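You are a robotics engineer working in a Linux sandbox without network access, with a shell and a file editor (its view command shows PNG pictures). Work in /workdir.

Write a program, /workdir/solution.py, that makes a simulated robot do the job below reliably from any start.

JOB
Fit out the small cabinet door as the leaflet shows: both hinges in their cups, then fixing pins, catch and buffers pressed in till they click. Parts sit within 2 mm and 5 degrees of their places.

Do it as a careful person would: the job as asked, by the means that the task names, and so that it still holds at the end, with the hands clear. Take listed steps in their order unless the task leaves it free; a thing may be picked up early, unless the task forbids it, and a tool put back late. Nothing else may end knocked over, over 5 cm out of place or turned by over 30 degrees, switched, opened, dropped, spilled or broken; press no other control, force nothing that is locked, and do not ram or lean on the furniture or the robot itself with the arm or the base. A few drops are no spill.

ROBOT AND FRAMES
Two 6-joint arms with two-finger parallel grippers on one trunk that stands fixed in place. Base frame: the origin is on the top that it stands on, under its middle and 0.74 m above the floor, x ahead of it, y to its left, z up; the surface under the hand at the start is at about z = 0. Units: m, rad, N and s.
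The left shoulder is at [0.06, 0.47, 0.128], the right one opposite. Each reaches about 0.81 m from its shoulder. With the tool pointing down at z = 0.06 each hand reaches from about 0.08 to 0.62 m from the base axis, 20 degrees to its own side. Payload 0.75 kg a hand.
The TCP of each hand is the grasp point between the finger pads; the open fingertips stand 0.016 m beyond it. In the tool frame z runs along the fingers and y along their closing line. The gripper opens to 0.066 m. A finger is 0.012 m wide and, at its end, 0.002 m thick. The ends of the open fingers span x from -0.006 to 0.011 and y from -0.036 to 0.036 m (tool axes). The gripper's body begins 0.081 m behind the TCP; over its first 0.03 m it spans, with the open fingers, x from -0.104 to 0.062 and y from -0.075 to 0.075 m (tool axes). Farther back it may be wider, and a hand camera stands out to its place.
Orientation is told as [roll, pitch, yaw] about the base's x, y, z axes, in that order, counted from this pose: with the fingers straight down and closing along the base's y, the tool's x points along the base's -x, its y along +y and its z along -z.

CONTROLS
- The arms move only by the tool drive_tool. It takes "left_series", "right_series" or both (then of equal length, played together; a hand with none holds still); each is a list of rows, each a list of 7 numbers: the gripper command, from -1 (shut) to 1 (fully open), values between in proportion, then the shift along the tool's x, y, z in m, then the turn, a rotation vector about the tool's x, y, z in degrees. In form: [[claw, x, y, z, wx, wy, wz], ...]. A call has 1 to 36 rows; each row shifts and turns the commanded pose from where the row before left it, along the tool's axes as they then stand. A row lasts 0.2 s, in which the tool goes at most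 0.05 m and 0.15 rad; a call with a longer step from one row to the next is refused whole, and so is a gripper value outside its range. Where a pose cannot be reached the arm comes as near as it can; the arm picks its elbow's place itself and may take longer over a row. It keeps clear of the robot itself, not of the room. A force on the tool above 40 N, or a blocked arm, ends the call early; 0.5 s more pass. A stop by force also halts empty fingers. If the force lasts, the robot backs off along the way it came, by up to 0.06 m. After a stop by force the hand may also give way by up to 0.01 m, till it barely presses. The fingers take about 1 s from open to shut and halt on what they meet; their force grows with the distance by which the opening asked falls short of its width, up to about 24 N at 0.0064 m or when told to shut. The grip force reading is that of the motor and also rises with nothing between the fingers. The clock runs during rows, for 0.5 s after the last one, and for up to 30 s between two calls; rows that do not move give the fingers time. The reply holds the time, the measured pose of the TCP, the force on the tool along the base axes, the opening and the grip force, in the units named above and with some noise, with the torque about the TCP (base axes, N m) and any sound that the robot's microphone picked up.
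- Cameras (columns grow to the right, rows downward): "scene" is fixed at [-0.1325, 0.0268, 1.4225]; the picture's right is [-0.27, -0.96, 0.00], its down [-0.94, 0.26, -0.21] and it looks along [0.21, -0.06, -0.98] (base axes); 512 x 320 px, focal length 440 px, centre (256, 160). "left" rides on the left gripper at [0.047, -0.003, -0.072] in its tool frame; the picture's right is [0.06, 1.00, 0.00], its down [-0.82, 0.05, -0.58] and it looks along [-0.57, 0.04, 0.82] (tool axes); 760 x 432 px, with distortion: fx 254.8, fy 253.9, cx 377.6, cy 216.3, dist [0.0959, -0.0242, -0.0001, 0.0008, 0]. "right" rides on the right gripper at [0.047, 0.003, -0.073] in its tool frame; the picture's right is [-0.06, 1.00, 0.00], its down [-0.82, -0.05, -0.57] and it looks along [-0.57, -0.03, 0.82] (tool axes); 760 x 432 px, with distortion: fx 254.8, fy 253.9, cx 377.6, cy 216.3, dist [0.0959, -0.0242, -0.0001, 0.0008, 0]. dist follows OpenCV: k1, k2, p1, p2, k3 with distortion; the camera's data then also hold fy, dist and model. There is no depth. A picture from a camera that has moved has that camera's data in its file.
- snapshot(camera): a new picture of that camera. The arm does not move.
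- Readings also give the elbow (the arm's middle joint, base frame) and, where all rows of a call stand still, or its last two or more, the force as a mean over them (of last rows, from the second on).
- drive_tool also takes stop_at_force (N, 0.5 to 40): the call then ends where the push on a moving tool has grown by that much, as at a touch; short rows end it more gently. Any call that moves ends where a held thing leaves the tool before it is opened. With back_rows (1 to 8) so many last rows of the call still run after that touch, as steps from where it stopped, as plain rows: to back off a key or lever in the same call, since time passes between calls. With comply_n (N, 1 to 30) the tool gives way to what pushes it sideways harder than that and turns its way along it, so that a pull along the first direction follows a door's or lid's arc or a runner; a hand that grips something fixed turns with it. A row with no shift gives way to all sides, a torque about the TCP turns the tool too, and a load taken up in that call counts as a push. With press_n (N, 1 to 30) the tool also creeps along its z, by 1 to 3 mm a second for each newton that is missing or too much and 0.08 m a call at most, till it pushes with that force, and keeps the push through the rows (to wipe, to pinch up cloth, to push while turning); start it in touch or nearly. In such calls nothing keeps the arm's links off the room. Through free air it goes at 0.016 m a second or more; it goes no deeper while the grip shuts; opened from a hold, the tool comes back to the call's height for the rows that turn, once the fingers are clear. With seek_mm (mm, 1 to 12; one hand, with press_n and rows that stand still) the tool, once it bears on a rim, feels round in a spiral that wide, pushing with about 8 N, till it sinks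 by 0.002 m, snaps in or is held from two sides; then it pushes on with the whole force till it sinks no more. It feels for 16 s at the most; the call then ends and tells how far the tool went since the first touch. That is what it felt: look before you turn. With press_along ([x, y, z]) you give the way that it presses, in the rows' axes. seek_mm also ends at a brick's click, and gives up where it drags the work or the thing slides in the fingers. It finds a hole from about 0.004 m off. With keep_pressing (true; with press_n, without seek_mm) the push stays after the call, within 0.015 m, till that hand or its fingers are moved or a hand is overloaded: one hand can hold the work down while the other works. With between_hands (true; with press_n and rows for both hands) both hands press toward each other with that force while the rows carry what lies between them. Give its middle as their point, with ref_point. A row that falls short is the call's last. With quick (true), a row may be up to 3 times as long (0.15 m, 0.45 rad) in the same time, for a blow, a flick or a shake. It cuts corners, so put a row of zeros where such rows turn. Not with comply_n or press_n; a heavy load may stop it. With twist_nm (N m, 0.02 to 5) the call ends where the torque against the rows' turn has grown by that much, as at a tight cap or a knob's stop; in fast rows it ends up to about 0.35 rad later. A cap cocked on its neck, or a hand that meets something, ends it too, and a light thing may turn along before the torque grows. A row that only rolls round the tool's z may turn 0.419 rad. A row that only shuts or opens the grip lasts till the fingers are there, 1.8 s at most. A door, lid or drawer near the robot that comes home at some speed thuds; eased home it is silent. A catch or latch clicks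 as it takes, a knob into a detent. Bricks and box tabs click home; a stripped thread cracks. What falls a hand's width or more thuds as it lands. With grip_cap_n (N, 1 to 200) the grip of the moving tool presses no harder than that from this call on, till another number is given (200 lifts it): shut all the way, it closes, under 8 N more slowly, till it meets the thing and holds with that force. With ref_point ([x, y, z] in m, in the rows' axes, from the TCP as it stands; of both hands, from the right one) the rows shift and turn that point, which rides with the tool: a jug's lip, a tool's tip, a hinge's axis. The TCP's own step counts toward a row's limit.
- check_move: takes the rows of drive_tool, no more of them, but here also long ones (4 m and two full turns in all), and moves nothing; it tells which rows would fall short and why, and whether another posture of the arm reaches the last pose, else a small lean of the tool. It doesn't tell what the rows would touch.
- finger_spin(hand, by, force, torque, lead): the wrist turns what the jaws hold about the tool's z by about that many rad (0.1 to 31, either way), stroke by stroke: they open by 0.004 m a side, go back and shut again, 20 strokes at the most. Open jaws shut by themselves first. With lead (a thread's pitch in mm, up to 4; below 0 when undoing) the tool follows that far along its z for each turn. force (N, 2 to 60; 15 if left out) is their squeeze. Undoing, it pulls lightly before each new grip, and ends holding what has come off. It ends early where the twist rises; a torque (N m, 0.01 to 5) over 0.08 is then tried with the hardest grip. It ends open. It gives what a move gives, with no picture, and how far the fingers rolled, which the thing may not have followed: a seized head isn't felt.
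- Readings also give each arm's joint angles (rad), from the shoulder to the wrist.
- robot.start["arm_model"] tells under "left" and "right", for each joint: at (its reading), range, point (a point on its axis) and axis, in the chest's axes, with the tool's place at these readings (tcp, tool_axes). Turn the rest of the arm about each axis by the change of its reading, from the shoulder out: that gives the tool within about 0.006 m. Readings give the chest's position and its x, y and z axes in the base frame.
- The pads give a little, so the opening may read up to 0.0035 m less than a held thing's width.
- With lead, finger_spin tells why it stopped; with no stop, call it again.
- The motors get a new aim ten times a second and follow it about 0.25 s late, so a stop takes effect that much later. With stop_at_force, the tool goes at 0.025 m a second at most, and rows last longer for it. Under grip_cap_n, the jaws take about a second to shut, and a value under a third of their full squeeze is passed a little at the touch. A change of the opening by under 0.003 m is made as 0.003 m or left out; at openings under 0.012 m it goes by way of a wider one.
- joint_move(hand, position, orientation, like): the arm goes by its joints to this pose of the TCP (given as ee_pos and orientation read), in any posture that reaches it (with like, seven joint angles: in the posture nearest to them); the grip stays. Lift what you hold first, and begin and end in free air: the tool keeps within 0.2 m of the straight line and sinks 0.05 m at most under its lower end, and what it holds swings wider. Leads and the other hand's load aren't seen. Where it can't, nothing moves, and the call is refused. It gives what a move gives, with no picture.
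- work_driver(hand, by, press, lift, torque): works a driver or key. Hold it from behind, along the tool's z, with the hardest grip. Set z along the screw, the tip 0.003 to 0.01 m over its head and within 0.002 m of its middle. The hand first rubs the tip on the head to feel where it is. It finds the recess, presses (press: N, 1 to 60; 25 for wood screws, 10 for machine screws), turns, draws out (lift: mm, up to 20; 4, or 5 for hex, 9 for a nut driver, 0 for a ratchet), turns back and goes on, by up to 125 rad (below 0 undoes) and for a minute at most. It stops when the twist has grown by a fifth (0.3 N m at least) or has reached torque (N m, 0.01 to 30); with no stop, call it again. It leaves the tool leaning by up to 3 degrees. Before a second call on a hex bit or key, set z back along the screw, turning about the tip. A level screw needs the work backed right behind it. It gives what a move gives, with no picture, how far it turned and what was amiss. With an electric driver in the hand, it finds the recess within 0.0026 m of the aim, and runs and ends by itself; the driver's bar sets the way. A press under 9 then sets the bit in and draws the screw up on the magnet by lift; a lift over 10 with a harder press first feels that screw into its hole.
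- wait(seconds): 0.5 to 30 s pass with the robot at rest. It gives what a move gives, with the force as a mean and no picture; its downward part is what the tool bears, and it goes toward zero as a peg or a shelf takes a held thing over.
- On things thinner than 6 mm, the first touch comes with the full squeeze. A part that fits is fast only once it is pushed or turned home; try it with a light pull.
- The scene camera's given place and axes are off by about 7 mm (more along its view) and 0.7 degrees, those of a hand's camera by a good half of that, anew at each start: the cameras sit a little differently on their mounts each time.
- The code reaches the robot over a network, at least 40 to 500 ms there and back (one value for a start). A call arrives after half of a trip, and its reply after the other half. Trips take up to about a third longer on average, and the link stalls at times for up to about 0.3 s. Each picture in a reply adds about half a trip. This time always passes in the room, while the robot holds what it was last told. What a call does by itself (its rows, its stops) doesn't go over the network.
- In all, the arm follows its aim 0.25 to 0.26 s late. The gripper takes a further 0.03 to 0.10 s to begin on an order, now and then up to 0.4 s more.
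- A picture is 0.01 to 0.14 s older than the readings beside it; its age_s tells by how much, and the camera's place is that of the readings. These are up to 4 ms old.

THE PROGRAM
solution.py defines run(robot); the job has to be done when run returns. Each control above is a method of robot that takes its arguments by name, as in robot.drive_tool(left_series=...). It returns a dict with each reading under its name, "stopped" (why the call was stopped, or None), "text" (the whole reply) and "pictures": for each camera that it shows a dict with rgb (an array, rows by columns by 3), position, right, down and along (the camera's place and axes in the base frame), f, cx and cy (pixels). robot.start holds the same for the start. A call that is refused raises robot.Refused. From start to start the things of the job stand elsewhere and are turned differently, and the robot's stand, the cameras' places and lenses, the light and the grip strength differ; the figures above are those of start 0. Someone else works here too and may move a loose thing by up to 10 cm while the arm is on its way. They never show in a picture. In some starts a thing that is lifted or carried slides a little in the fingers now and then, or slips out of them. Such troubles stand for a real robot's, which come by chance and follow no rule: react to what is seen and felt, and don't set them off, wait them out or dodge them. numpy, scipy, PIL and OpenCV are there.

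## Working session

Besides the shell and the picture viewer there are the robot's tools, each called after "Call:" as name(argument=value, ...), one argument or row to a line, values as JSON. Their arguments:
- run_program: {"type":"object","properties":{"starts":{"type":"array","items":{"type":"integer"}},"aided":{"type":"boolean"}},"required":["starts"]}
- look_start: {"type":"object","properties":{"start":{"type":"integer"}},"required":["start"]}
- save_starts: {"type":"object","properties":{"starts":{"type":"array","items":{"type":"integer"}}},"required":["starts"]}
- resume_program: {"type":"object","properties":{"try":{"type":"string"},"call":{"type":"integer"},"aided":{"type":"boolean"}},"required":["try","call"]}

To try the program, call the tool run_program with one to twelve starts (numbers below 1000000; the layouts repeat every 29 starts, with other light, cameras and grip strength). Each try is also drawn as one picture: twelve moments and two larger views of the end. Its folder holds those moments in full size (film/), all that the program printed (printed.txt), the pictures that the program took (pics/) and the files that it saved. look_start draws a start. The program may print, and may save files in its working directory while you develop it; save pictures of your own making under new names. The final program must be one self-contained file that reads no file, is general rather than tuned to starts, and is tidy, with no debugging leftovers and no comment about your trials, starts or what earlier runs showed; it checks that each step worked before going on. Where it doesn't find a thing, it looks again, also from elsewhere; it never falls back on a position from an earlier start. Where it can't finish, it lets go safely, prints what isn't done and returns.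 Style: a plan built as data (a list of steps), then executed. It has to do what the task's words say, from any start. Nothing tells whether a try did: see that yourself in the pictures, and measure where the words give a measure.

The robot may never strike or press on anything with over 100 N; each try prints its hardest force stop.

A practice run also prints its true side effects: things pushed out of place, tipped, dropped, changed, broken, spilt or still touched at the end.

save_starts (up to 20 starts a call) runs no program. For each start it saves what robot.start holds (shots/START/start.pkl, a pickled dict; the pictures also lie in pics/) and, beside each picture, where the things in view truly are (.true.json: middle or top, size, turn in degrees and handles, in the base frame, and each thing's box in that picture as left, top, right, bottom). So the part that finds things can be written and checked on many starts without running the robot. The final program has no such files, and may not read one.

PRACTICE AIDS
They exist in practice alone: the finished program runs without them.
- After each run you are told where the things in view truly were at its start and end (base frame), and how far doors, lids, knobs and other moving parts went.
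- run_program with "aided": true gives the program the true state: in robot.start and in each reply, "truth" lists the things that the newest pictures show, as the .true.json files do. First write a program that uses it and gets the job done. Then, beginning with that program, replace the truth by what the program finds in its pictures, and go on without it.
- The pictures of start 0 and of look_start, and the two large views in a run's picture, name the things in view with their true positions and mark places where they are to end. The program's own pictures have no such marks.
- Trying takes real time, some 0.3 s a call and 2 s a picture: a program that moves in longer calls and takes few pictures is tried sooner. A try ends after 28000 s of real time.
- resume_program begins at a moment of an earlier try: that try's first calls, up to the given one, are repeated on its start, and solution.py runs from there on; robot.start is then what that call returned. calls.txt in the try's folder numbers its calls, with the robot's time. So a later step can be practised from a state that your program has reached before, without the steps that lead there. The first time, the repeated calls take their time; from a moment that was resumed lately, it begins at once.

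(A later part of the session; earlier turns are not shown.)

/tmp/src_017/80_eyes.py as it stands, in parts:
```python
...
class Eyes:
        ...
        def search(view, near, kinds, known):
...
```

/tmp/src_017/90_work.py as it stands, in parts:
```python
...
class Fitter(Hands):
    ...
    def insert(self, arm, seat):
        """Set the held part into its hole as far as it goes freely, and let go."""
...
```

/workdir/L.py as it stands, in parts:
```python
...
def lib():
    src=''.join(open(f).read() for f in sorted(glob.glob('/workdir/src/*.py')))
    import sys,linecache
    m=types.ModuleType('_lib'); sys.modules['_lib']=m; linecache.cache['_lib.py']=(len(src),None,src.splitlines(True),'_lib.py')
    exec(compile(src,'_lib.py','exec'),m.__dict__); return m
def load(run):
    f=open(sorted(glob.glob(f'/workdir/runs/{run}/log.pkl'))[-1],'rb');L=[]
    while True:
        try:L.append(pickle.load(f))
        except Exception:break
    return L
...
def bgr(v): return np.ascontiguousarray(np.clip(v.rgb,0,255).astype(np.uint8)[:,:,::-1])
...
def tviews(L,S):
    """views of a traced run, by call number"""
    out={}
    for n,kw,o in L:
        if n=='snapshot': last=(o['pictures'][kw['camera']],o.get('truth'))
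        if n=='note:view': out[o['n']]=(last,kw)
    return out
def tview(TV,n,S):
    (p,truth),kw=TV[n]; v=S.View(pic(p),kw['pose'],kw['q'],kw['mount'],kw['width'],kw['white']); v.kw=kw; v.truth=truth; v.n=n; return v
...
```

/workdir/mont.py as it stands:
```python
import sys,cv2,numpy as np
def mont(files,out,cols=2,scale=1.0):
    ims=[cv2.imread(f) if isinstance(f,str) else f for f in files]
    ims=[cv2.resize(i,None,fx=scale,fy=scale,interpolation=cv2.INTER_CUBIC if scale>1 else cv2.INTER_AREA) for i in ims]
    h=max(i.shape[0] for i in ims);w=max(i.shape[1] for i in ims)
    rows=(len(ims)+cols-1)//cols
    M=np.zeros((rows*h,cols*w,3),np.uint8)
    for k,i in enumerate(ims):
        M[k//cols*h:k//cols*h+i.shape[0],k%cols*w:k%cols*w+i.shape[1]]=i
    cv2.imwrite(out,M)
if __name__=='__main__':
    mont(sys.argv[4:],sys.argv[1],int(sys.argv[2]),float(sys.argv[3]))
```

```bash
cd /workdir && grep -n "fit(buffer 2" runs/020_start47/trace.txt | head -3; awk '/fit\(buffer 2/{c++} c>=1 && c<=2' runs/020_start47/trace.txt | cut -c1-210 | head -120
```

```text
779: 821   1492  fit(buffer 2, <9:hinge 1>)
884: 922   1664  fit(buffer 2, <9:hinge 1>)
896: 930   1676  fit(buffer 2, <9:hinge 1>)
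 821   1492  fit(buffer 2, <9:hinge 1>)
 821   1492   inspect(buffer@[358.4 -326.5 7.5] m0.88 yaw65 zx[1.0, -0.0, 0.01])
 823   1496    moved left [300.0 400.0 230.0] az-10 t0
 825   1499    moved right [393.7 -328.2 67.0] az6 t12
 826   1499    look right[395.2 -327.1 69.8] w66.0 F[-4.2, -2.0, 0.0] drift [0.0 0.0 0.0]
 826   1499    found buffer@[357.8 -326.1 7.5] m0.95 yaw65 zx[1.0, 0.01, 0.02]
 826   1499    fit buffer@[357.8 -326.1 7.6] m0.96 yaw65 zx[1.0, -0.0, 0.01] moved [-0.7 0.4 0.0] [-0.2, 0.1, 0.4]
 826   1499    measure(buffer@[357.8 -326.1 7.5] m0.95 yaw65 zx[1.0, 0.01, 0.02], )
 828   1504     moved right [350.4 -332.0 76.1] az6 t25
 829   1504     look right[349.5 -332.3 73.6] w66.0 F[3.2, 2.3, -0.2] drift [0.0 0.0 0.0]
 829   1504     fit buffer@[357.7 -326.4 8.7] m0.72 yaw65 zx[1.0, 0.03, 0.06] moved [-0.0 -0.3 1.1] [-1.9, 2.1, -0.4]
 829   1504     fit buffer@[357.7 -326.4 8.7] m0.73 yaw65 zx[1.0, 0.05, 0.06] moved [-0.0 -0.3 1.2] [-1.9, 4.2, -0.6]
 829   1504     fit buffer@[357.8 -326.4 8.8] m0.75 yaw64 zx[0.99, 0.12, 0.07] moved [-0.0 -0.3 1.7] [22.7, -3.0, -2.1]
 829   1504     fit buffer@[356.3 -328.3 11.3] m0.47 yaw59 zx[-0.38, -0.15, -0.91] moved [-1.5 -2.2 1.6] [16.2, -18.3, -4.7]
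 829   1504     fit buffer@[357.8 -326.3 7.6] m0.58 yaw65 zx[1.0, -0.0, 0.0] moved [0.0 0.1 0.1] [-0.0, -0.0, 0.4]
 829   1504    measure -> buffer@[357.8 -326.3 7.6] m0.58 yaw65 zx[1.0, -0.0, 0.0] 
 829   1504   inspect -> buffer@[357.8 -326.3 7.6] m0.58 yaw65 zx[1.0, -0.0, 0.0] 
 829   1504   fitting_holds(buffer@[357.8 -326.3 7.6] m0.58 yaw65 zx[1.0, -0.0, 0.0], [238.1 -106.9 18.0] az180 t0) -> <4:<2:0.8546 hold(left (0, 0, 5.5) w15 f1 l52 g6.5)>> 0.1s
 829   1504   direct_holds(buffer@[357.8 -326.3 7.6] m0.58 yaw65 zx[1.0, -0.0, 0.0], <4:<2:0.8546 hold(left (0, 0, 5.5) w15 f1 l52 g6.5)>>) -> <0:> 0.0s
 829   1504   stage(buffer@[357.8 -326.3 7.6] m0.58 yaw65 zx[1.0, -0.0, 0.0], <4:<2:0.8546 hold(left (0, 0, 5.5) w15 f1 l52 g6.5)>>)
 829   1504    spots(buffer@[357.8 -326.3 7.6] m0.58 yaw65 zx[1.0, -0.0, 0.0], <4:<2:0.8546 hold(left (0, 0, 5.5) w15 f1 l52 g6.5)>>) -> <216:<2:1.1197 [315.9 22.1 25.5] az75 t90>> 0.7s
 829   1504    fetchings(buffer@[357.8 -326.3 7.6] m0.58 yaw65 zx[1.0, -0.0, 0.0]) -> <46:<2:0.0694 hold(right (0, 0, -9.5) w8 f1 l-12 g2.5)>> 3.5s
 829   1504    pick(buffer@[357.8 -326.3 7.6] m0.58 yaw65 zx[1.0, -0.0, 0.0], <46:hold(right (0, 0, -9.5) w8 f1 l-12 g2.5)>)
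 832   1515     moved right [363.8 -313.2 39.4] az65 t12
 833   1515     look right[366.4 -312.6 42.1] w13.5 F[-3.4, -1.8, -0.2] drift [0.0 0.0 0.0]
 833   1515     fit buffer@[357.8 -326.5 7.5] m0.81 yaw65 zx[1.0, -0.0, -0.0] moved [0.0 -0.2 -0.1] [0.1, -0.3, -0.4]
 834   1517     settle([363.9 -313.4 33.4] az65 t12) -> 0.0006 right[364.3 -313.0 33.3] w13.5 F[-0.7, -1.4, 0.0]
 835   1519     lower(right[364.3 -313.0 33.3] w13.5 F[-0.7, -1.4, 0.0], [363.9 -313.4 21.4] az65 t12) -> -0.0017 right[362.0 -314.3 19.7] w13.5 F[0.4, 0.4, 1.7]
 838   1524     settle([363.9 -313.4 20.4] az65 t12) -> 0.0010 right[363.3 -314.0 21.1] w13.5 F[-0.6, -1.4, 1.5]
 839   1525     lower(right[363.3 -314.0 21.1] w13.5 F[-0.6, -1.4, 1.5], [363.9 -313.4 17.4] az65 t12) -> 0.0007 right[365.2 -312.8 18.1] w13.5 F[-3.7, -2.0, 1.1]
 841   1528    pick -> right[365.0 -312.3 48.0] w6.6 F[-0.2, 0.1, -2.2] 
 841   1528    lay_down(right[365.0 -312.3 48.0] w6.6 F[-0.2, 0.1, -2.2], <216:<2:1.1197 [315.9 22.1 25.5] az75 t90>>)
 843   1535     moved right [316.0 5.7 58.0] az-90 t12
 844   1535      look right[314.4 5.9 58.9] w6.6 F[-3.0, -4.1, 0.4] drift [-0.3 -0.5 -0.3]
 844   1535      fit buffer@[314.3 23.1 48.2] m0.84 yaw-91 zx[1.0, 0.0, 0.03] moved [0.6 0.5 0.1] [1.4, -0.0, -1.1]
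 844   1535     look_in_hand(right[314.6 6.4 59.2] w6.6 F[-3.0, -4.1, 0.4]) -> 0.8407 right[314.4 5.9 58.9] w6.6 F[-3.0, -4.1, 0.4]
 845   1538      lower(right[314.4 5.9 58.9] w6.6 F[-3.0, -4.1, 0.4], [316.0 5.7 35.9] az-90 t12) -> -0.0004 right[315.1 4.7 35.5] w6.6 F[-0.1, 0.2, 1.0]
 847   1541      lower(right[315.1 4.7 35.5] w6.6 F[-0.1, 0.2, 1.0], [316.0 5.7 31.9] az-90 t12, 0.0020) -> 0.0032 right[317.1 6.8 35.1] w6.6 F[-3.6, -7.6, 9.2]
 847   1541     touch_down(right[314.4 5.9 58.9] w6.6 F[-3.0, -4.1, 0.4], [316.0 5.7 36.0] az-90 t12) -> -0.0008 right[317.1 6.8 35.1] w6.6 F[-3.6, -7.6, 9.2]
 849   1544     let_go(right[317.1 6.8 35.1] w6.6 F[-3.6, -7.6, 9.2]) -> buffer@[319.2 27.3 26.2] m1.00 yaw-91 zx[1.0, 0.01, 0.04] right[318.6 10.0 36.6] w15.6 F[-1.2, -3.1, -0.6]
 850   1546    lay_down -> buffer@[319.2 27.3 26.2] m1.00 yaw-91 zx[1.0, 0.01, 0.04] right[318.5 10.1 70.1] w15.6 F[-0.1, -0.6, -1.5]
 850   1546   stage -> buffer@[319.2 27.3 26.2] m1.00 yaw-91 zx[1.0, 0.01, 0.04] 
 850   1546   inspect(buffer@[319.2 27.3 26.2] m1.00 yaw-91 zx[1.0, 0.01, 0.04])
 853   1550    moved right [309.4 -6.6 85.7] az-98 t12
 854   1550    look right[307.4 -8.5 86.7] w66.0 F[1.6, 3.0, 0.1] drift [-0.2 -0.5 -0.6]
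 854   1550    found buffer@[318.4 27.4 25.6] m0.97 yaw-93 zx[1.0, 0.0, 0.0]
 854   1550    fit buffer@[318.4 27.5 26.2] m0.97 yaw-93 zx[1.0, 0.01, 0.05] moved [-0.8 0.1 -0.0] [0.4, -0.1, -1.7]
 854   1550    measure(buffer@[318.4 27.4 25.6] m0.97 yaw-93 zx[1.0, 0.0, 0.0], )
 854   1550     fit buffer@[318.4 27.4 25.5] m0.97 yaw-93 zx[1.0, 0.0, -0.0] moved [-0.0 0.0 0.0] [-0.0, -0.0, 0.1]
 854   1550    measure -> buffer@[318.4 27.4 25.5] m0.97 yaw-93 zx[1.0, 0.0, -0.0] 
 854   1550   inspect -> buffer@[318.4 27.4 25.5] m0.97 yaw-93 zx[1.0, 0.0, -0.0] 
 854   1550   direct_holds(buffer@[318.4 27.4 25.5] m0.97 yaw-93 zx[1.0, 0.0, -0.0], <4:<2:0.8546 hold(left (0, 0, 5.5) w15 f1 l52 g6.5)>>) -> <2:<2:0.8546 hold(left (0, 0, 5.5) w15 f1 l52 g6.5)>> 0.0s
 854   1550   pick(buffer@[318.4 27.4 25.5] m0.97 yaw-93 zx[1.0, 0.0, -0.0], <2:hold(left (0, 0, 5.5) w15 f1 l52 g6.5)>)
 856   1556    moved right [300.0 -400.0 230.0] az10 t0
 861   1565    moved left [318.8 36.0 58.9] az-93 t52
 862   1565    look left[320.2 36.3 56.4] w27.9 F[0.3, 0.1, 0.9] drift [0.5 -0.1 -0.3]
 862   1565    fit buffer@[318.6 27.0 25.5] m0.98 yaw-93 zx[1.0, -0.0, 0.0] moved [0.2 -0.5 0.0] [0.1, 0.0, -0.2]
 863   1568    settle([319.1 35.5 52.9] az-93 t52) -> 0.0005 left[318.9 35.5 52.2] w27.9 F[-0.8, 0.9, 1.6]
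 864   1569    lower(left[318.9 35.5 52.2] w27.9 F[-0.8, 0.9, 1.6], [319.1 35.5 40.9] az-93 t52) -> 0.0000 left[319.7 34.0 40.9] w27.9 F[-0.1, -0.2, 1.6]
 865   1571    settle([319.1 35.5 39.9] az-93 t52) -> 0.0008 left[318.7 35.0 39.2] w27.9 F[0.0, 0.0, 0.0]
 866   1572    lower(left[318.7 35.0 39.2] w27.9 F[0.0, 0.0, 0.0], [319.1 35.5 36.9] az-93 t52) -> -0.0001 left[319.8 35.2 36.8] w27.9 F[0.1, -0.6, 1.3]
 868   1576   pick -> left[319.8 35.7 65.9] w13.2 F[-0.7, -0.2, -3.1] 
 868   1576   insert(left[319.8 35.7 65.9] w13.2 F[-0.7, -0.2, -3.1], [238.1 -106.9 18.0] az180 t0)
 870   1583    moved left [243.2 -98.1 49.0] az60 t38
 871   1583     look left[242.5 -98.2 49.8] w13.2 F[-3.0, 5.6, 0.9] drift [0.0 0.0 0.0]
 871   1583     fit buffer@[237.2 -108.3 41.0] m0.36 yaw60 zx[0.01, -0.0, 1.0] moved [-0.5 -0.2 0.2] [0.4, -0.2, -0.1]
 871   1583    look_in_hand(left[242.5 -98.2 49.8] w13.2 F[-3.0, 5.6, 0.9]) -> 0.3565 left[242.5 -98.2 49.8] w13.2 F[-3.0, 5.6, 0.9]
 878   1595    settle([243.7 -97.8 40.7] az60 t38, [-3.2 0.3 21.3]) -> 0.0008 left[244.0 -98.0 41.2] w13.2 F[0.3, -2.0, -3.4]
 879   1595     look left[244.0 -98.0 41.2] w13.2 F[0.3, -2.0, -3.4] drift [0.0 0.0 0.0]
 879   1595     fit buffer@[238.3 -107.7 32.3] m0.41 yaw59 zx[0.01, 0.0, 1.0] moved [-0.6 -0.4 -0.2] [0.0, 0.1, -0.0]
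 879   1595    look_in_hand(left[244.0 -98.0 41.2] w13.2 F[0.3, -2.0, -3.4]) -> 0.4074 left[244.0 -98.0 41.2] w13.2 F[0.3, -2.0, -3.4]
 881   1599    settle([243.8 -97.7 40.2] az60 t38, [-3.2 0.3 21.8]) -> 0.0006 left[244.2 -98.3 40.1] w13.2 F[0.0, 0.5, -0.5]
 885   1606    lower(left[244.2 -98.3 40.1] w13.2 F[0.0, 0.5, -0.5], [243.8 -97.7 33.4] az60 t38, 0.0020) -> 0.0024 left[244.2 -99.6 35.7] w13.2 F[-0.3, 1.9, 7.1]
 887   1608    lower(left[244.2 -99.6 35.7] w13.2 F[-0.3, 1.9, 7.1], [243.8 -97.7 33.4] az60 t38, 0.0020) -> 0.0021 left[244.4 -98.9 35.4] w13.2 F[2.3, -5.3, 13.1]
 889   1611    let_go(left[244.4 -98.9 35.4] w13.2 F[2.3, -5.3, 13.1]) -> buffer@[238.5 -108.6 26.4] m1.00 yaw60 zx[-0.02, 0.01, 1.0] left[244.1 -99.3 36.0] w22.2 F[-0.3, -0.5, -0.9]
 889   1611   insert -> buffer@[238.1 -106.9 18.8] m1.00 yaw60 zx[0.0, 0.0, 1.0] left[244.1 -99.3 36.0] w22.2 F[-0.3, -0.5, -0.9]
 890   1613   press(buffer@[238.1 -106.9 18.8] m1.00 yaw60 zx[0.0, 0.0, 1.0], 28)
 890   1613    pressings([238.1 -106.9 31.0]) -> <195:<3:1.0000 right[303.2 -399.1 228.7] w66.0 F[2.7, 1.7, 0.1]>> 0.6s
 892   1618    moved left [300.0 400.0 230.0] az-10 t0
 895   1624    moved right [241.1 -106.9 72.0] az-0 t0
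 896   1624    look right[244.8 -105.1 73.3] w0.0 F[-1.6, -3.1, -0.3] drift [0.0 0.0 0.0]
 898   1626    look right[239.4 -106.4 55.5] w0.0 F[0.0, -0.1, 1.3] drift [0.0 0.0 0.0]
 902   1633    settle([241.1 -106.9 52.0] az-0 t0, [3.0 0.0 16.0]) -> 0.0005 right[240.6 -107.1 52.1] w0.0 F[-1.6, -2.2, 0.6]
 903   1635    lower(right[240.6 -107.1 52.1] w0.0 F[-1.6, -2.2, 0.6], [241.1 -106.9 46.0] az-0 t0, 0.0020) -> 0.0027 right[240.9 -107.3 48.7] w0.0 F[-1.2, -2.0, 6.3]
 904   1636     drive 3 True right[241.3 -107.4 48.3] w0.0 F[-1.4, -2.2, 15.4] []
 905   1638     drive 3 True right[241.5 -107.5 47.9] w0.0 F[-1.5, -5.0, 21.0] []
 906   1639     drive 3 True right[241.6 -107.6 47.8] w0.0 F[-0.1, -1.6, 23.1] []
 907   1640     drive 3 True right[241.8 -107.8 47.7] w0.0 F[-0.5, -4.0, 24.2] []
 908   1642     drive 3 True right[244.1 -109.5 46.7] w0.0 F[2.0, -5.1, 26.5] []
 909   1643     drive 3 True right[244.2 -110.2 45.6] w0.0 F[2.5, -4.3, 26.5] []
 910   1645     drive 3 True right[244.4 -110.4 45.4] w0.0 F[2.8, -9.2, 29.8] []
 911   1646     drive 4 True right[244.5 -110.5 45.6] w0.0 F[0.5, 0.1, 4.4] []
 911   1646    push([3.0 0.0 16.0], 28) -> [241.5 -110.4 29.4] right[244.5 -110.5 45.6] w0.0 F[0.5, 0.1, 4.4]
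 912   1648   press -> 0.0009 
 912   1648   check(buffer 2)
 915   1652    moved right [273.3 -109.7 78.2] az4 t12
 916   1652    look right[273.4 -110.7 79.6] w65.7 F[-2.2, -3.1, -0.8] drift [0.3 -0.6 0.1]
 916   1652    fit buffer@[235.3 -107.2 21.2] m0.16 yaw60 zx[0.01, -0.01, 1.0] moved [-2.8 -0.3 -0.1] [0.1, -0.7, 0.0]
 918   1657    moved right [286.1 -148.4 46.3] az-36 t48
 919   1657    look right[285.6 -150.4 45.0] w65.7 F[0.6, 0.5, 1.3] drift [0.0 -1.2 -0.3]
 919   1657    fit buffer@[236.7 -106.0 22.0] m0.31 yaw59 zx[-0.0, 0.0, 1.0] moved [-1.4 1.0 0.7] [0.0, 0.2, -0.4]
 919   1657   !! check the buffer does not stand in its hole
 919   1657  !! fit the buffer does not stand in its hole
 919   1657  recover()
 922   1664   moved right [300.0 -400.0 230.0] az10 t0
 922   1664  fit(buffer 2, <9:hinge 1>)
 922   1664   inspect(buffer@[236.7 -106.0 22.0] m1.00 yaw59 zx[-0.0, 0.0, 1.0])
 924   1668    moved right [271.9 -108.6 81.4] az4 t12
 925   1668    look right[271.2 -112.3 81.1] w65.7 F[-1.8, -3.7, -0.2] drift [0.4 -0.4 -0.1]
 925   1668    fit buffer@[235.4 -105.5 21.9] m0.19 yaw60 zx[0.0, -0.01, 1.0] moved [-1.3 0.4 -0.1] [-0.3, -0.7, 0.1]
 927   1671    moved right [271.9 -108.6 176.4] az4 t12
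 928   1671    look right[272.9 -107.6 174.2] w65.7 F[0.2, 0.3, -1.7] drift [0.4 -0.4 -0.3]
 928   1671    fit buffer@[235.5 -105.3 21.9] m0.24 yaw60 zx[-0.0, -0.01, 1.0] moved [-1.2 0.6 -0.0] [-0.3, -0.7, 0.8]
 928   1671   !! inspect the buffer is not where it was seen
 928   1671  !! fit the buffer is not where it was seen
 928   1671  recover()
 930   1676   moved right [300.0 -400.0 230.0] az10 t0
```

```bash
cd /workdir && cat crops.py truth.py; ls runs/020_start47/pics | tail -60 | head -30 | tr '\n' ' '; python3 truth.py 020_start47 buffer 866 930 | cut -c1-200 | head -40
```

```text
"""crops.py run:n:x:y ...: crops of views around a place (mm)"""
from L import *
import sys
S=lib(); ims=[]; cache={}
for a in sys.argv[1:]:
    r,n,x,y=a.split(':')
    if r not in cache: L=load(r); cache[r]=tviews(L,S)
    v=tview(cache[r],int(n),S); c=v.project(np.array([float(x),float(y),25])/1000)
    im=crop(bgr(v),c,45,240/90); cv2.putText(im,f'{r[9:]} {n}',(3,14),0,0.5,(0,160,0)); ims.append(im)
mont(ims,'v/m.png',min(8,len(ims)))
"""truth.py run name [first last]: changes of the true poses (door axes, mm)"""
from L import *
import sys
L=load(sys.argv[1]); name=sys.argv[2]; a,b=(int(sys.argv[3]),int(sys.argv[4])) if len(sys.argv)>3 else (0,9999)
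d=[t for t in all_truth(L) if t['name']=='small cabinet door'][0]['centre']; seen=set(); n=-1
for k,kw,o in L:
    if k.startswith('note'): continue
    n+=1
    for t in o.get('truth') or []:
        p=(np.array(t['centre'])-[d[0],d[1],0.018])*1000
        key=(t['name'],tuple(t['centre']),t['tilt'])
        if name in t['name'] and key not in seen and a<=n<=b and (len(sys.argv)>5 or abs(p[0])>60 and abs(p[1])<140 and -5<p[2]<12): print(n,t['name'],p.round(0),'yaw',t['yaw'],'tilt',t['tilt'],t['foot_top_z'],t['size'])
        seen.add(key)
775_left.json 775_left.png 779_left.json 779_left.png 791_left.json 791_left.png 793_left.json 793_left.png 810_right.json 810_right.png 813_right.json 813_right.png 817_right.json 817_right.png 826_right.json 826_right.png 836_right.json 836_right.png 844_left.json 844_left.png 854_left.json 854_left.png 857_left.json 857_left.png 867_left.json 867_left.png 869_left.json 869_left.png 885_right.json 885_right.png 882 door buffer [ -85. -133.   11.] yaw 45.0 tilt 0 [0.019, 0.039] [0.015, 0.015, 0.02]
883 door buffer [ -86. -133.   10.] yaw 45.0 tilt 1 [0.018, 0.038] [0.015, 0.015, 0.02]
885 door buffer [ -86. -133.   10.] yaw 45.0 tilt 0 [0.018, 0.038] [0.015, 0.015, 0.02]
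886 door buffer [ -87. -132.   10.] yaw 45.0 tilt 0 [0.018, 0.038] [0.015, 0.015, 0.02]
887 door buffer [ -87. -132.   10.] yaw 45.0 tilt 1 [0.018, 0.038] [0.015, 0.015, 0.02]
889 door buffer [ -87. -127.    4.] yaw 50.0 tilt 32 [0.009, 0.036] [0.015, 0.015, 0.02]
890 door buffer [ -87. -127.    4.] yaw 50.0 tilt 31 [0.009, 0.036] [0.015, 0.015, 0.02]
908 door buffer [ -86. -128.    4.] yaw 62.0 tilt 30 [0.009, 0.035] [0.015, 0.015, 0.02]
909 door buffer [ -86. -128.    4.] yaw 65.0 tilt 29 [0.009, 0.036] [0.015, 0.015, 0.02]
910 door buffer [ -86. -128.    4.] yaw 66.0 tilt 28 [0.009, 0.036] [0.015, 0.015, 0.02]
```

```bash
cd /workdir && cat L.py | head -70; python3 truth.py 020_start47 buffer 905 935 all | cut -c1-200 | head -40
```

```text
import pickle,glob,cv2,numpy as np,runpy,types,os
np.set_printoptions(precision=2,suppress=True,linewidth=200)
from mont import mont
def lib():
    src=''.join(open(f).read() for f in sorted(glob.glob('/workdir/src/*.py')))
    import sys,linecache
    m=types.ModuleType('_lib'); sys.modules['_lib']=m; linecache.cache['_lib.py']=(len(src),None,src.splitlines(True),'_lib.py')
    exec(compile(src,'_lib.py','exec'),m.__dict__); return m
def load(run):
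    f=open(sorted(glob.glob(f'/workdir/runs/{run}/log.pkl'))[-1],'rb');L=[]
    while True:
        try:L.append(pickle.load(f))
        except Exception:break
    return L
def pic(p): return dict(p,rgb=cv2.imdecode(p['rgb'],1))
def views(L,S):
    out=[]
    for n,kw,o in L:
        if n=='snapshot': last=(o['pictures'][kw['camera']],o.get('truth'))
        if n=='note:view':
            v=S.View(pic(last[0]),kw['pose'],kw['q'],kw['mount'],kw['width']);v.tag=kw['tag'];v.side=kw['side'];v.truth=last[1];v.n=o['n'];v.kw=kw;out.append(v)
    return out
def bgr(v): return np.ascontiguousarray(np.clip(v.rgb,0,255).astype(np.uint8)[:,:,::-1])
RUNS9=[0,2,3,5,6,7,9,10,11,13,15,18]
def door_of(L): return [kw['door'] for n,kw,o in L if n=='note:sight'][0]
def all_truth(L):
    seen={}
    for n,kw,o in L:
        for t in o.get('truth') or []: seen[(t['name'],tuple(t['centre']))]=t
    return list(seen.values())
def to_world(L,S):
    d=[t for t in all_truth(L) if t['name']=='small cabinet door'][0]
    return door_of(L)@S.inverse(S.frame([*d['centre'][:2],0.018]))
def crop(im,c,h,s):
    M=np.array([[s,0,s*(h-c[0])],[0,s,s*(h-c[1])]],float)
    return cv2.warpAffine(im,M,(int(2*h*s),int(2*h*s)),flags=cv2.INTER_CUBIC)
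def whiten(L,V,S):
    door=door_of(L); g=np.array([[x,y,0] for x in np.linspace(-.07,.05,7) for y in np.linspace(-.1,.1,9)])
    for side in ('left','right'):
        w=[]
        for v in V:
            if v.side==side and v.tag=='cal':
                p=v.project(S.carry(door,g)); c=S.sample(v.rgb,p); w+=list(c[(p[:,1]<165)&(c.min(1)>100)&(c.max(1)<250)])
        w=np.array(w); w=np.median(w/w.mean(1,keepdims=True),0)
        for v in V:
            if v.side==side: v.rgb=(v.rgb/w).astype(np.float32)
    return V
def data(r,S):
    out,door,T=pickle.load(open(f'/workdir/v/d{r}.pkl','rb')); V=[]
    for o in out:
        v=S.View(dict(rgb=cv2.imdecode(o['png'],1)/0.9,f=o['f'][0],fy=o['f'][1],cx=o['c'][0],cy=o['c'][1],dist=o['d']),o['pose'],None,o['mount'],o['width']); v.tag,v.side,v.truth=o['tag'],o['side'],o['truth']; V.append(v)
    return V,door,T
def kind_of(t,S): return {'pin-on hinge':S.HINGE,'fixing pin':S.PIN,'door buffer':S.BUFFER,'press-in catch':S.CATCH}.get(t['name'])
def draw(v,part,S,h=None,size=220,txt='',gamma=0.7):
    c=v.project(part.place); h=h or 1.25*part.kind.radius*255/max(0.03,(part.place-v.pose[:3,3])@v.pose[:3,2])+6; s=size/2/h
    im=crop((255*(bgr(v)/255.)**gamma).astype(np.uint8),c,h,s)
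    for p in (v.project(S.carry(part.pose,S.outline(v,part.kind,part.pose)[0]))-c+h)*s: cv2.circle(im,(int(p[0]),int(p[1])),1,(0,255,0),-1)
    cv2.putText(im,txt,(2,12),0,0.42,(255,255,0)); return im
def tviews(L,S):
    """views of a traced run, by call number"""
    out={}
    for n,kw,o in L:
        if n=='snapshot': last=(o['pictures'][kw['camera']],o.get('truth'))
        if n=='note:view': out[o['n']]=(last,kw)
    return out
def tview(TV,n,S):
    (p,truth),kw=TV[n]; v=S.View(pic(p),kw['pose'],kw['q'],kw['mount'],kw['width'],kw['white']); v.kw=kw; v.truth=truth; v.n=n; return v
def KIND(S,name): return {k.name:k for k in (S.HINGE,S.CATCH,S.BUFFER,S.PIN)}[name]
908 door buffer [ -86. -128.    4.] yaw 62.0 tilt 30 [0.009, 0.035] [0.015, 0.015, 0.02]
909 door buffer [ -86. -128.    4.] yaw 65.0 tilt 29 [0.009, 0.036] [0.015, 0.015, 0.02]
910 door buffer [ -86. -128.    4.] yaw 66.0 tilt 28 [0.009, 0.036] [0.015, 0.015, 0.02]
912 door buffer [ -86. -128.   32.] yaw 65.0 tilt 31 [0.036, 0.063] [0.015, 0.015, 0.02]
914 door buffer [ -63. -130.   38.] yaw 78.0 tilt 41 [0.042, 0.07] [0.015, 0.015, 0.02]
915 door buffer [-65. -96.  39.] yaw 80.0 tilt 45 [0.043, 0.071] [0.015, 0.015, 0.02]
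918 door buffer [ -36. -130.   14.] yaw 71.0 tilt 75 [0.019, 0.045] [0.015, 0.015, 0.02]
920 door buffer [ -35. -131.   43.] yaw 72.0 tilt 75 [0.049, 0.074] [0.015, 0.015, 0.02]
922 door buffer [ -37. -386.  187.] yaw 84.0 tilt 36 [0.191, 0.219] [0.015, 0.015, 0.02]
923 door buffer [ -38. -387.  187.] yaw 84.0 tilt 37 [0.192, 0.219] [0.015, 0.015, 0.02]
924 door buffer [-69. -99.  40.] yaw 86.0 tilt 43 [0.044, 0.072] [0.015, 0.015, 0.02]
925 door buffer [-69. -98.  40.] yaw 87.0 tilt 44 [0.043, 0.072] [0.015, 0.015, 0.02]
926 door buffer [-68. -98.  40.] yaw 87.0 tilt 44 [0.044, 0.072] [0.015, 0.015, 0.02]
927 door buffer [-66. -93. 134.] yaw 86.0 tilt 44 [0.137, 0.166] [0.015, 0.015, 0.02]
928 door buffer [-66. -94. 134.] yaw 86.0 tilt 45 [0.138, 0.167] [0.015, 0.015, 0.02]
929 door buffer [-66. -94. 135.] yaw 86.0 tilt 45 [0.139, 0.167] [0.015, 0.015, 0.02]
930 door buffer [ -36. -386.  188.] yaw 85.0 tilt 35 [0.193, 0.22] [0.015, 0.015, 0.02]
931 door buffer [ -36. -389.  188.] yaw 85.0 tilt 36 [0.192, 0.219] [0.015, 0.015, 0.02]
```

```bash
cd /workdir && cat > an33.py <<'E'
from L import *
import sys
S=lib(); L=load(sys.argv[1]); TV=tviews(L,S); ims=[]
for n in map(int,sys.argv[2:]):
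    v=tview(TV,n,S); im=bgr(v)[40:400,140:620].copy(); cv2.putText(im,str(n),(3,14),0,0.5,(0,160,0)); ims.append(im)
mont(ims,'v/m.png',3)
E
python3 an33.py 020_start47 871 879 896 898 916 925
```

```text
(no output)
```

View /workdir/v/m.png

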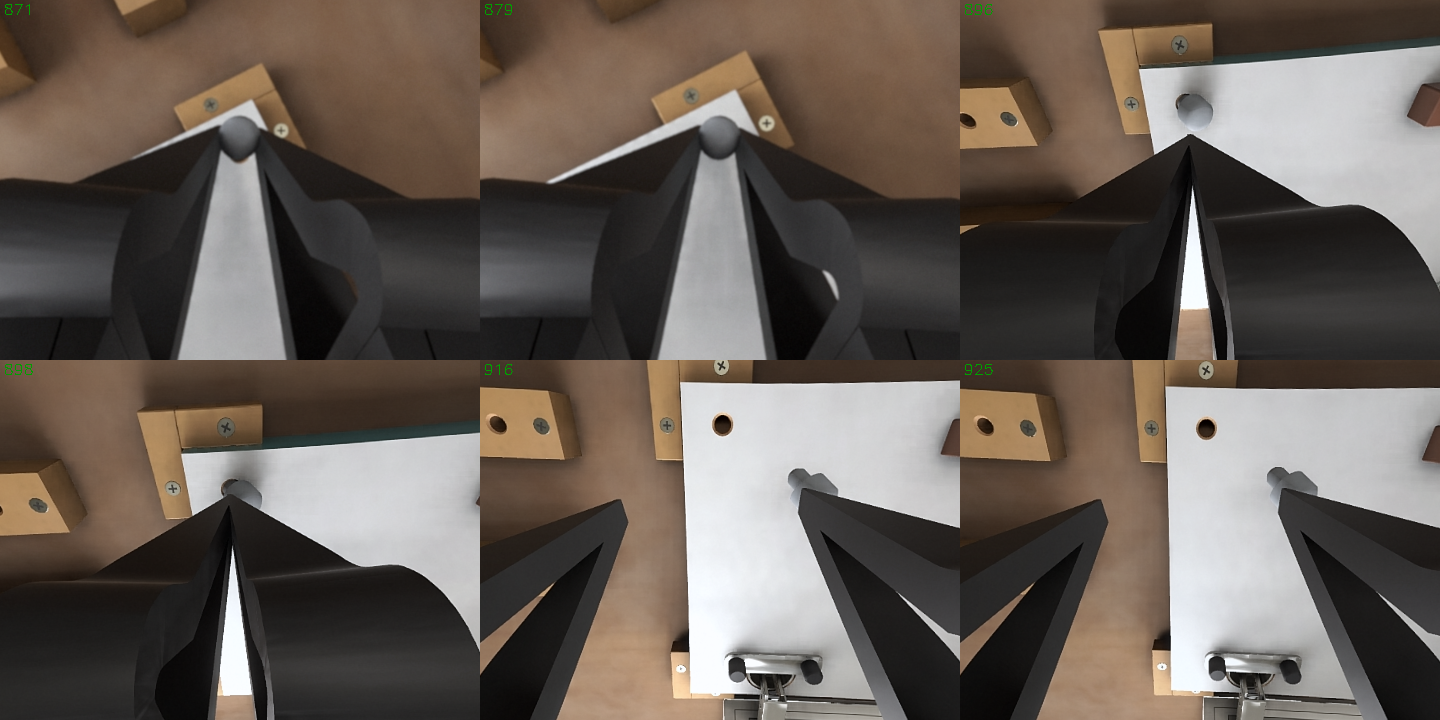

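```bash
cd /workdir && cat > an34.py <<'E'
import re,glob,sys,numpy as np
rows={}
for f in sorted(glob.glob('runs/016_*/trace.txt')+glob.glob('runs/020_*/trace.txt')):
    kind=None; ins=False
    for l in open(f):
        m=re.search(r'  fit\((\D+)',l)
        if m: kind=m[1].split(',')[0].strip()
        if ' insert(' in l: ins=True; low=[]; dr=[]; az=None; side=None
        if ins and ' moved ' in l and 'fit' not in l: az=l.split()[-2]; side=l.split()[3]
        if ins and ' look ' in l: dr.append('[0.0 0.0 0.0]' not in l)
        m=re.search(r'lower\(.*-> (\S+) .* F\[(.*)\]',l)
        if ins and m: low.append((float(m[1])*1000,float(m[2].split(',')[2])))
        if ins and ('insert ->' in l or '!! insert' in l):
            ins=False; rows.setdefault(kind,[]).append((f[5:-10],side,az,dr,low,'insert ->' in l))
for k,r in rows.items():
    print(k,len(r),'no drift in',sum(not all(x[3]) for x in r))
    last=np.array([x[4][-1] for x in r if x[5]])
    print('  last remaining pct',np.percentile(last[:,0],[0,25,50,75,90,97,100]).round(1),'force',np.percentile(last[:,1],[0,25,50,75,90,97,100]).round(1))
    for x in r:
        if len(x[4])>2 or (x[4] and x[4][-1][0]>1.4) or not all(x[3]): print('   ',x[0],x[1],x[2],''.join('x' if d else '-' for d in x[3]),[(round(a,1),b) for a,b in x[4]],x[5])
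E
python3 an34.py | cut -c1-200
```

```text
hinge 52 no drift in 0
  last remaining pct [-2.2 -0.6 -0.2  0.2  0.6  1.3  1.4] force [-3.8  1.2  1.6  3.   5.3  6.8  8.2]
    016_start1 right az-0 xxxx [(4.3, 9.2), (0.3, 0.8), (-1.0, 1.8)] True
    016_start13 right az-0 xxxx [(3.4, 10.3), (0.5, 1.1), (-0.3, 4.4)] True
    016_start7 right az-0 xxxx [(3.6, 11.6), (-1.3, 1.9), (-0.6, 5.2)] True
    020_start290000 left az-1 xxxx [(3.1, 12.7), (-0.7, 1.3), (0.2, 1.7)] True
    020_start2912 right az-1 xxxx [(3.0, 12.3), (-0.8, 1.6), (-0.2, 2.3)] True
fixing pin 96 no drift in 7
  last remaining pct [-1.4 -0.1  0.4  0.9  1.3  1.4  1.4] force [-3.9  1.4  3.9  5.2  6.1  6.5 10.8]
    016_start1 right az-135 xxxx [(4.4, 10.6), (-0.1, 3.4), (-0.1, -3.6)] True
    016_start11 right az-89 -- [(0.4, 4.5), (0.4, -3.2)] True
    016_start17 left az90 -- [(-0.1, 5.6), (-0.4, -1.2)] True
    016_start2 left az90 x- [(1.2, -1.7), (1.2, 1.5)] True
    016_start4 right az-135 xxxx [(5.9, 9.2), (1.9, 6.0), (0.2, 6.3)] True
    020_start290015 right az-90 -- [(-0.0, 5.5), (0.1, 4.2)] True
    020_start2918 right az-90 x- [(1.1, 4.3), (0.6, 4.7)] True
    020_start30 right az-90 -- [(1.1, 4.2), (1.0, 3.0)] True
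    020_start44 right az-90 x- [(0.1, 6.0), (0.1, 0.2)] True
catch 23 no drift in 0
  last remaining pct [-1.6 -1.2 -0.5  0.4  1.1  1.3  1.5] force [-3.4 -1.7 -0.8  0.5  2.1  6.   9.6]
    016_start13 left az-0 xxxx [(3.4, 9.7), (1.2, 2.2), (1.5, 2.3)] True
    020_start44 right az0 xxxx [(4.5, 16.6), (-0.9, -0.6), (0.0, -1.4)] True
buffer 46 no drift in 18
  last remaining pct [-1.7 -0.6 -0.3  0.2  0.8  1.2  2.1] force [-3.5 -1.2  0.2  1.9  5.   7.4 13.1]
    016_start1 right az-45 -- [(-0.7, 8.4), (-0.9, -1.0)] True
    016_start11 right az-59 -- [(-0.0, 0.4), (0.5, 0.3)] True
    016_start12 left az29 -- [(-1.7, -1.0), (-1.3, -0.9)] True
    016_start13 right az-45 -- [(0.8, 8.0), (0.1, 3.3)] True
    016_start16 right az-45 -- [(-1.0, -0.6), (-0.3, -1.1)] True
    016_start16 left az30 -- [(0.4, 2.3), (-0.9, 1.7)] True
    016_start17 right az-60 -x [(-0.2, 1.1), (-0.6, -1.6)] True
    016_start17 left az60 -- [(-0.4, 0.9), (-1.3, -0.1)] True
    016_start4 left az-45 -- [(-0.5, 3.1), (1.2, -0.6)] True
    020_start290015 left az-60 -- [(-0.1, 1.3), (-0.6, -0.5)] True
    020_start2912 left az59 -- [(0.6, 1.6), (-0.1, 1.1)] True
    020_start2918 right az-60 -- [(-0.8, 1.0), (-0.8, -0.8)] True
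    020_start2918 left az45 -- [(-0.0, 1.3), (-0.1, 0.4)] True
    020_start30 right az-75 x- [(1.3, 3.4), (0.3, 5.9)] True
    020_start32 right az59 -- [(-0.2, 1.8), (-0.5, -1.5)] True
    020_start39 right az-44 -- [(1.4, 0.7), (0.2, 0.4)] True
    020_start40 right az-59 -x [(1.3, 0.7), (0.9, 0.8)] True
    020_start47 left az60 -- [(2.4, 7.1), (2.1, 13.1)] True
```

```bash
cd /workdir && grep -H "!! " runs/01[3-9]_*/trace.txt runs/020_*/trace.txt | grep -v "!! fit \|!! stage\|start47\|no hand gets" | cut -c6-170 | sed 's/trace.txt//' | head -60
```

```text
015_start10/: 192    300    !! pick the hinge has moved
015_start10/: 833   1092   !! check the buffer does not stand in its hole
015_start10/: 871   1147    !! measure what looked like a buffer is none
015_start10/: 871   1147   !! inspect what looked like a buffer is none
015_start11/: 147    267   !! pick something keeps the fingers from the hinge
015_start11/: 559    911   !! inspect the pin is not where it was seen
015_start13/: 491    695    !! pick the right arm was stopped on its way
015_start13/: 499    702    !! measure what looked like a pin is none
015_start13/: 499    702   !! inspect what looked like a pin is none
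015_start13/: 649    889    !! pick the right arm was stopped on its way
015_start13/: 652    892   !! inspect the right arm was stopped on its way
015_start13/: 655    893   !! inspect the right arm was stopped on its way
015_start13/: 658    896   !! inspect the right arm was stopped on its way
015_start13/: 724    925    !! pick the right arm was stopped on its way
015_start13/: 727    927   !! inspect the right arm was stopped on its way
015_start15/: 875   1206   !! insert the buffer does not find its hole
015_start18/: 228    376   !! pick something keeps the fingers from the hinge
015_start18/: 243    400   !! pick something keeps the fingers from the hinge
015_start18/: 707   1072   !! inspect the buffer is not where it was seen
015_start18/: 742   1138    !! measure what looked like a buffer is none
015_start18/: 742   1138   !! inspect what looked like a buffer is none
015_start18/: 785   1210    !! pick the fingers did not close on the buffer as they should
015_start18/: 923   1400   !! inspect the buffer is not where it was seen
015_start3/: 147    233   !! pick something keeps the fingers from the hinge
015_start3/: 621    859   !! inspect the pin is not where it was seen
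015_start3/: 799   1084    !! measure what looked like a buffer is none
015_start3/: 799   1084   !! inspect what looked like a buffer is none
015_start3/: 928   1242   !! check the buffer does not stand in its hole
015_start5/: 273    484   !! pick something keeps the fingers from the hinge
015_start5/: 743   1259   !! inspect the buffer is not where it was seen
015_start6/: 155    333   !! pick something keeps the fingers from the hinge
016_start1/: 132    225    !! lay_down the left arm was stopped on its way
016_start14/: 235    380   !! insert the right arm was stopped on its way
016_start16/: 246    393   !! insert the right arm was stopped on its way
016_start4/: 828   1133   !! inspect the buffer is not where it was seen
016_start4/: 836   1144   !! inspect the buffer is not where it was seen
016_start7/: 551    802    !! look_in_hand(right[392.7 -152.7 54.2] w0.0 F[0.8, 0.3, 1.9]) the pin slipped out of the fingers
016_start7/: 551    802   !! insert the pin slipped out of the fingers
020_start2906/: 210    376    !! lay_down the left arm was stopped on its way
020_start2906/: 266    461   !! pick the hinge slipped out of the fingers
020_start2906/: 514    879    !! pick the pin has moved
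020_start2906/: 773   1286   !! inspect the pin is not where it was seen
020_start2918/: 200    348    !! pick the hinge has moved
020_start30/: 287    432    !! pick the pin has moved
020_start32/: 689   1095   !! inspect the buffer is not where it was seen
020_start40/: 158    260   !! pick the hinge slipped out of the fingers
020_start40/: 186    302   !! insert the left arm was stopped on its way
020_start40/: 304    468   !! insert the right arm was stopped on its way
020_start40/: 318    485   !! pick the hinge has moved
```

```bash
cd /workdir && cat runs/020_start2906/printed.txt; awk '/fit\(fixing pin 4/{c++} c>=1 && c<=1' runs/020_start2906/trace.txt | cut -c1-210 | head -60
```

```text
hinge 2: the left arm was stopped on its way
the hinge slipped out of the fingers
hinge 2: the hinge slipped out of the fingers
fixing pin 3: the pin has moved
fixing pin 4: no hand gets at the pin
fixing pin 4: no hand gets at the pin
fixing pin 4: no hand gets at the pin
fixing pin 4: no hand gets at the pin
fixing pin 4: the pin is not where it was seen
fixing pin 4: no hand gets at the pin
fixing pin 4: no hand gets at the pin
fixing pin 4: no hand gets at the pin
fixing pin 4: no hand gets at the pin
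Not done: fixing pin 4, catch, buffer 1, buffer 2
 596   1024  fit(fixing pin 4, <9:hinge 1>)
 596   1024   inspect(pin@[65.8 -132.4 6.0] m0.50 yaw-250 zx[1.0, -0.0, 0.0])
 599   1029    moved right [102.6 -150.7 59.2] az-31 t24
 600   1029    look right[101.5 -150.5 60.7] w66.1 F[1.1, 2.4, -0.4] drift [0.0 0.0 0.0]
 600   1029    found buffer@[126.2 -229.9 7.3] m0.95 yaw-19 zx[1.0, 0.01, -0.0]; pin@[149.8 -115.9 6.5] m0.64 yaw72 zx[1.0, -0.0, 0.02]
 600   1029    fit pin@[65.8 -132.4 6.0] m0.00 yaw-250 zx[1.0, -0.0, 0.0] moved [0.0 0.0 0.0] [0.0, 0.0, 0.0]
 602   1033    moved right [177.5 -124.8 162.1] az-24 t12
 603   1033    look right[176.8 -123.8 159.4] w66.1 F[-1.3, -2.9, -1.9] drift [-0.7 0.4 -0.4]
 603   1033    found buffer@[124.7 -229.3 7.5] m1.00 yaw-21 zx[1.0, -0.01, 0.0]; pin@[148.9 -115.5 6.2] m0.94 yaw68 zx[1.0, 0.0, -0.02]
 603   1033    fit pin@[149.1 -115.6 6.7] m0.97 yaw68 zx[1.0, -0.0, 0.02] moved [-0.7 0.3 0.2] [0.4, -0.1, -4.0]
 605   1036    moved right [176.7 -124.3 66.8] az-24 t12
 606   1036    look right[175.9 -123.8 67.6] w66.1 F[0.3, 0.2, 2.1] drift [-1.0 0.1 -0.6]
 606   1036    found buffer@[124.6 -229.1 7.4] m0.96 yaw-20 zx[1.0, -0.01, 0.0]; pin@[148.4 -115.7 6.4] m0.87 yaw67 zx[1.0, -0.0, -0.0]
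 606   1036    fit pin@[148.5 -115.6 6.5] m0.89 yaw68 zx[1.0, 0.0, -0.02] moved [-0.4 -0.1 0.3] [0.2, -0.0, -0.2]
 606   1036    measure(pin@[148.4 -115.7 6.4] m0.87 yaw67 zx[1.0, -0.0, -0.0], )
 609   1048     moved right [162.1 -115.2 72.2] az-164 t25
 610   1048     look right[161.9 -114.7 71.0] w66.1 F[-1.3, -1.9, -0.3] drift [-0.7 0.6 0.2]
 610   1048     fit pin@[148.4 -115.5 6.9] m0.76 yaw66 zx[0.99, -0.02, -0.12] moved [0.0 0.3 0.5] [5.5, -3.7, -1.7]
 610   1048     fit pin@[148.4 -115.5 6.8] m0.75 yaw66 zx[0.99, 0.02, -0.11] moved [-0.1 0.2 0.8] [6.0, -1.3, -1.0]
 610   1048     fit pin@[150.4 -118.9 13.7] m0.39 yaw68 zx[-0.02, 0.37, -0.93] moved [2.0 -3.1 2.4] [9.8, 19.6, -0.1]
 610   1048     fit pin@[148.0 -115.7 6.1] m0.64 yaw68 zx[1.0, -0.0, -0.0] moved [-0.4 -0.2 0.0] [0.1, -0.0, 2.5]
 610   1048    measure -> pin@[148.0 -115.7 6.1] m0.64 yaw68 zx[1.0, -0.0, -0.0] 
 610   1048   inspect -> pin@[148.0 -115.7 6.1] m0.64 yaw68 zx[1.0, -0.0, -0.0] 
 610   1048   fitting_holds(pin@[148.0 -115.7 6.1] m0.64 yaw68 zx[1.0, -0.0, -0.0], [349.5 -40.7 20.5] az180 t0) -> <4:<2:0.9535 hold(left (0, 0, 5.5) w12 f1 l52 g6.5)>> 0.2s
 610   1048   direct_holds(pin@[148.0 -115.7 6.1] m0.64 yaw68 zx[1.0, -0.0, -0.0], <4:<2:0.9535 hold(left (0, 0, 5.5) w12 f1 l52 g6.5)>>) -> <0:> 0.0s
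 610   1048   stage(pin@[148.0 -115.7 6.1] m0.64 yaw68 zx[1.0, -0.0, -0.0], <4:<2:0.9535 hold(left (0, 0, 5.5) w12 f1 l52 g6.5)>>)
 610   1048    spots(pin@[148.0 -115.7 6.1] m0.64 yaw68 zx[1.0, -0.0, -0.0], <4:<2:0.9535 hold(left (0, 0, 5.5) w12 f1 l52 g6.5)>>) -> <216:<2:1.0685 [268.7 25.1 24.0] az75 t90>> 0.5s
 610   1048    fetchings(pin@[148.0 -115.7 6.1] m0.64 yaw68 zx[1.0, -0.0, -0.0]) -> <0:> 2.1s
 610   1048    pick(pin@[148.0 -115.7 6.1] m0.64 yaw68 zx[1.0, -0.0, -0.0], <0:>)
 610   1048    !! pick no hand gets at the pin
 610   1048   !! stage no hand gets at the pin
 610   1048  !! fit no hand gets at the pin
 610   1048  recover()
 612   1059   moved right [300.0 -400.0 230.0] az10 t0
```

```bash
cd /workdir && python3 an33.py 020_start2906 603 606 610; grep -B14 -A14 "slipped out" runs/016_start7/trace.txt | cut -c1-190 | head -44
```

```text
 537    777   inspect -> pin@[316.5 -21.8 24.0] m1.00 yaw-256 zx[1.0, 0.0, -0.0] 
 537    777   direct_holds(pin@[316.5 -21.8 24.0] m1.00 yaw-256 zx[1.0, 0.0, -0.0], <4:<2:0.9455 hold(left (0, 0, 5.5) w12 f1 l52 g6.5)>>) -> <2:<2:0.8077 hold(right (0, 0, 5.5) w12 f1 l52 g
 537    777   pick(pin@[316.5 -21.8 24.0] m1.00 yaw-256 zx[1.0, 0.0, -0.0], <2:hold(right (0, 0, 5.5) w12 f1 l52 g6.5)>)
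 540    783    moved right [319.1 -32.1 57.7] az104 t52
 541    783    look right[320.2 -34.2 58.0] w24.6 F[2.8, 2.9, -2.1] drift [-0.3 -0.7 -0.9]
 541    783    fit pin@[316.5 -21.7 24.0] m1.00 yaw-256 zx[1.0, -0.0, 0.02] moved [-0.0 0.1 0.0] [-0.8, -0.3, -0.0]
 542    785    settle([319.1 -31.9 51.8] az104 t52) -> 0.0009 right[319.4 -32.8 51.3] w24.6 F[-0.3, 0.5, 2.0]
 543    786    lower(right[319.4 -32.8 51.3] w24.6 F[-0.3, 0.5, 2.0], [319.1 -31.9 39.8] az104 t52) -> 0.0005 right[317.3 -31.7 40.3] w24.6 F[-0.7, -1.2, 1.3]
 546    790    settle([319.1 -31.9 38.8] az104 t52) -> 0.0012 right[318.7 -32.9 37.8] w24.6 F[1.8, 2.0, -0.5]
 547    791    lower(right[318.7 -32.9 37.8] w24.6 F[1.8, 2.0, -0.5], [319.1 -31.9 35.8] az104 t52) -> -0.0007 right[317.7 -34.2 35.1] w24.6 F[-2.6, -1.6, 4.2]
 549    794   pick -> right[317.1 -36.1 63.4] w10.8 F[-0.6, -0.7, -2.6] 
 549    794   insert(right[317.1 -36.1 63.4] w10.8 F[-0.6, -0.7, -2.6], [392.8 -141.6 20.5] az180 t0)
 551    802    drive 37 False right[392.7 -152.7 54.2] w0.0 F[0.8, 0.3, 1.9] ['stopped in row 36 (right hand): the held thing left the tool; the commanded pose is now the measured one']
 551    802    moved right [392.8 -152.5 56.3] az-90 t37
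 551    802    !! look_in_hand(right[392.7 -152.7 54.2] w0.0 F[0.8, 0.3, 1.9]) the pin slipped out of the fingers
 551    802   !! insert the pin slipped out of the fingers
 551    802  !! fit the pin slipped out of the fingers
 551    802  recover()
 554    808   moved right [300.0 -400.0 230.0] az10 t0
 554    808  fit(fixing pin 3, <9:hinge 1>)
 554    808   check(hinge 2)
 557    815    moved right [415.1 -87.1 124.5] az104 t12
 558    815    look right[412.7 -88.4 121.9] w65.6 F[-4.3, -5.4, -1.7] drift [-0.5 -1.0 -0.5]
 558    815    fit hinge@[422.2 -115.4 21.4] m0.89 yaw1 zx[-0.04, 0.0, 1.0] moved [0.6 0.3 -0.3] [0.1, 2.5, 1.1]
 558    815   inspect(pin@[392.7 -152.7 24.0] m1.00 yaw0 zx[1.0, 0.0, 0.0])
 560    816    moved right [386.6 -123.9 82.5] az104 t12
 561    816    look right[389.4 -123.0 81.8] w65.6 F[3.6, 4.6, -0.6] drift [-0.8 -0.4 -1.0]
 561    816    found pin@[356.6 -164.7 24.2] m1.00 yaw-138 zx[1.0, 0.01, 0.04]
 561    816    fit pin@[393.1 -153.1 24.0] m0.07 yaw2 zx[1.0, 0.0, 0.0] moved [0.3 -0.5 -0.0] [0.0, 0.0, 2.2]
 563    819    moved right [349.4 -136.2 177.7] az106 t12
 564    819    look right[349.1 -137.5 177.7] w65.6 F[0.8, -0.2, -2.0] drift [-0.1 -0.9 -0.3]
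```

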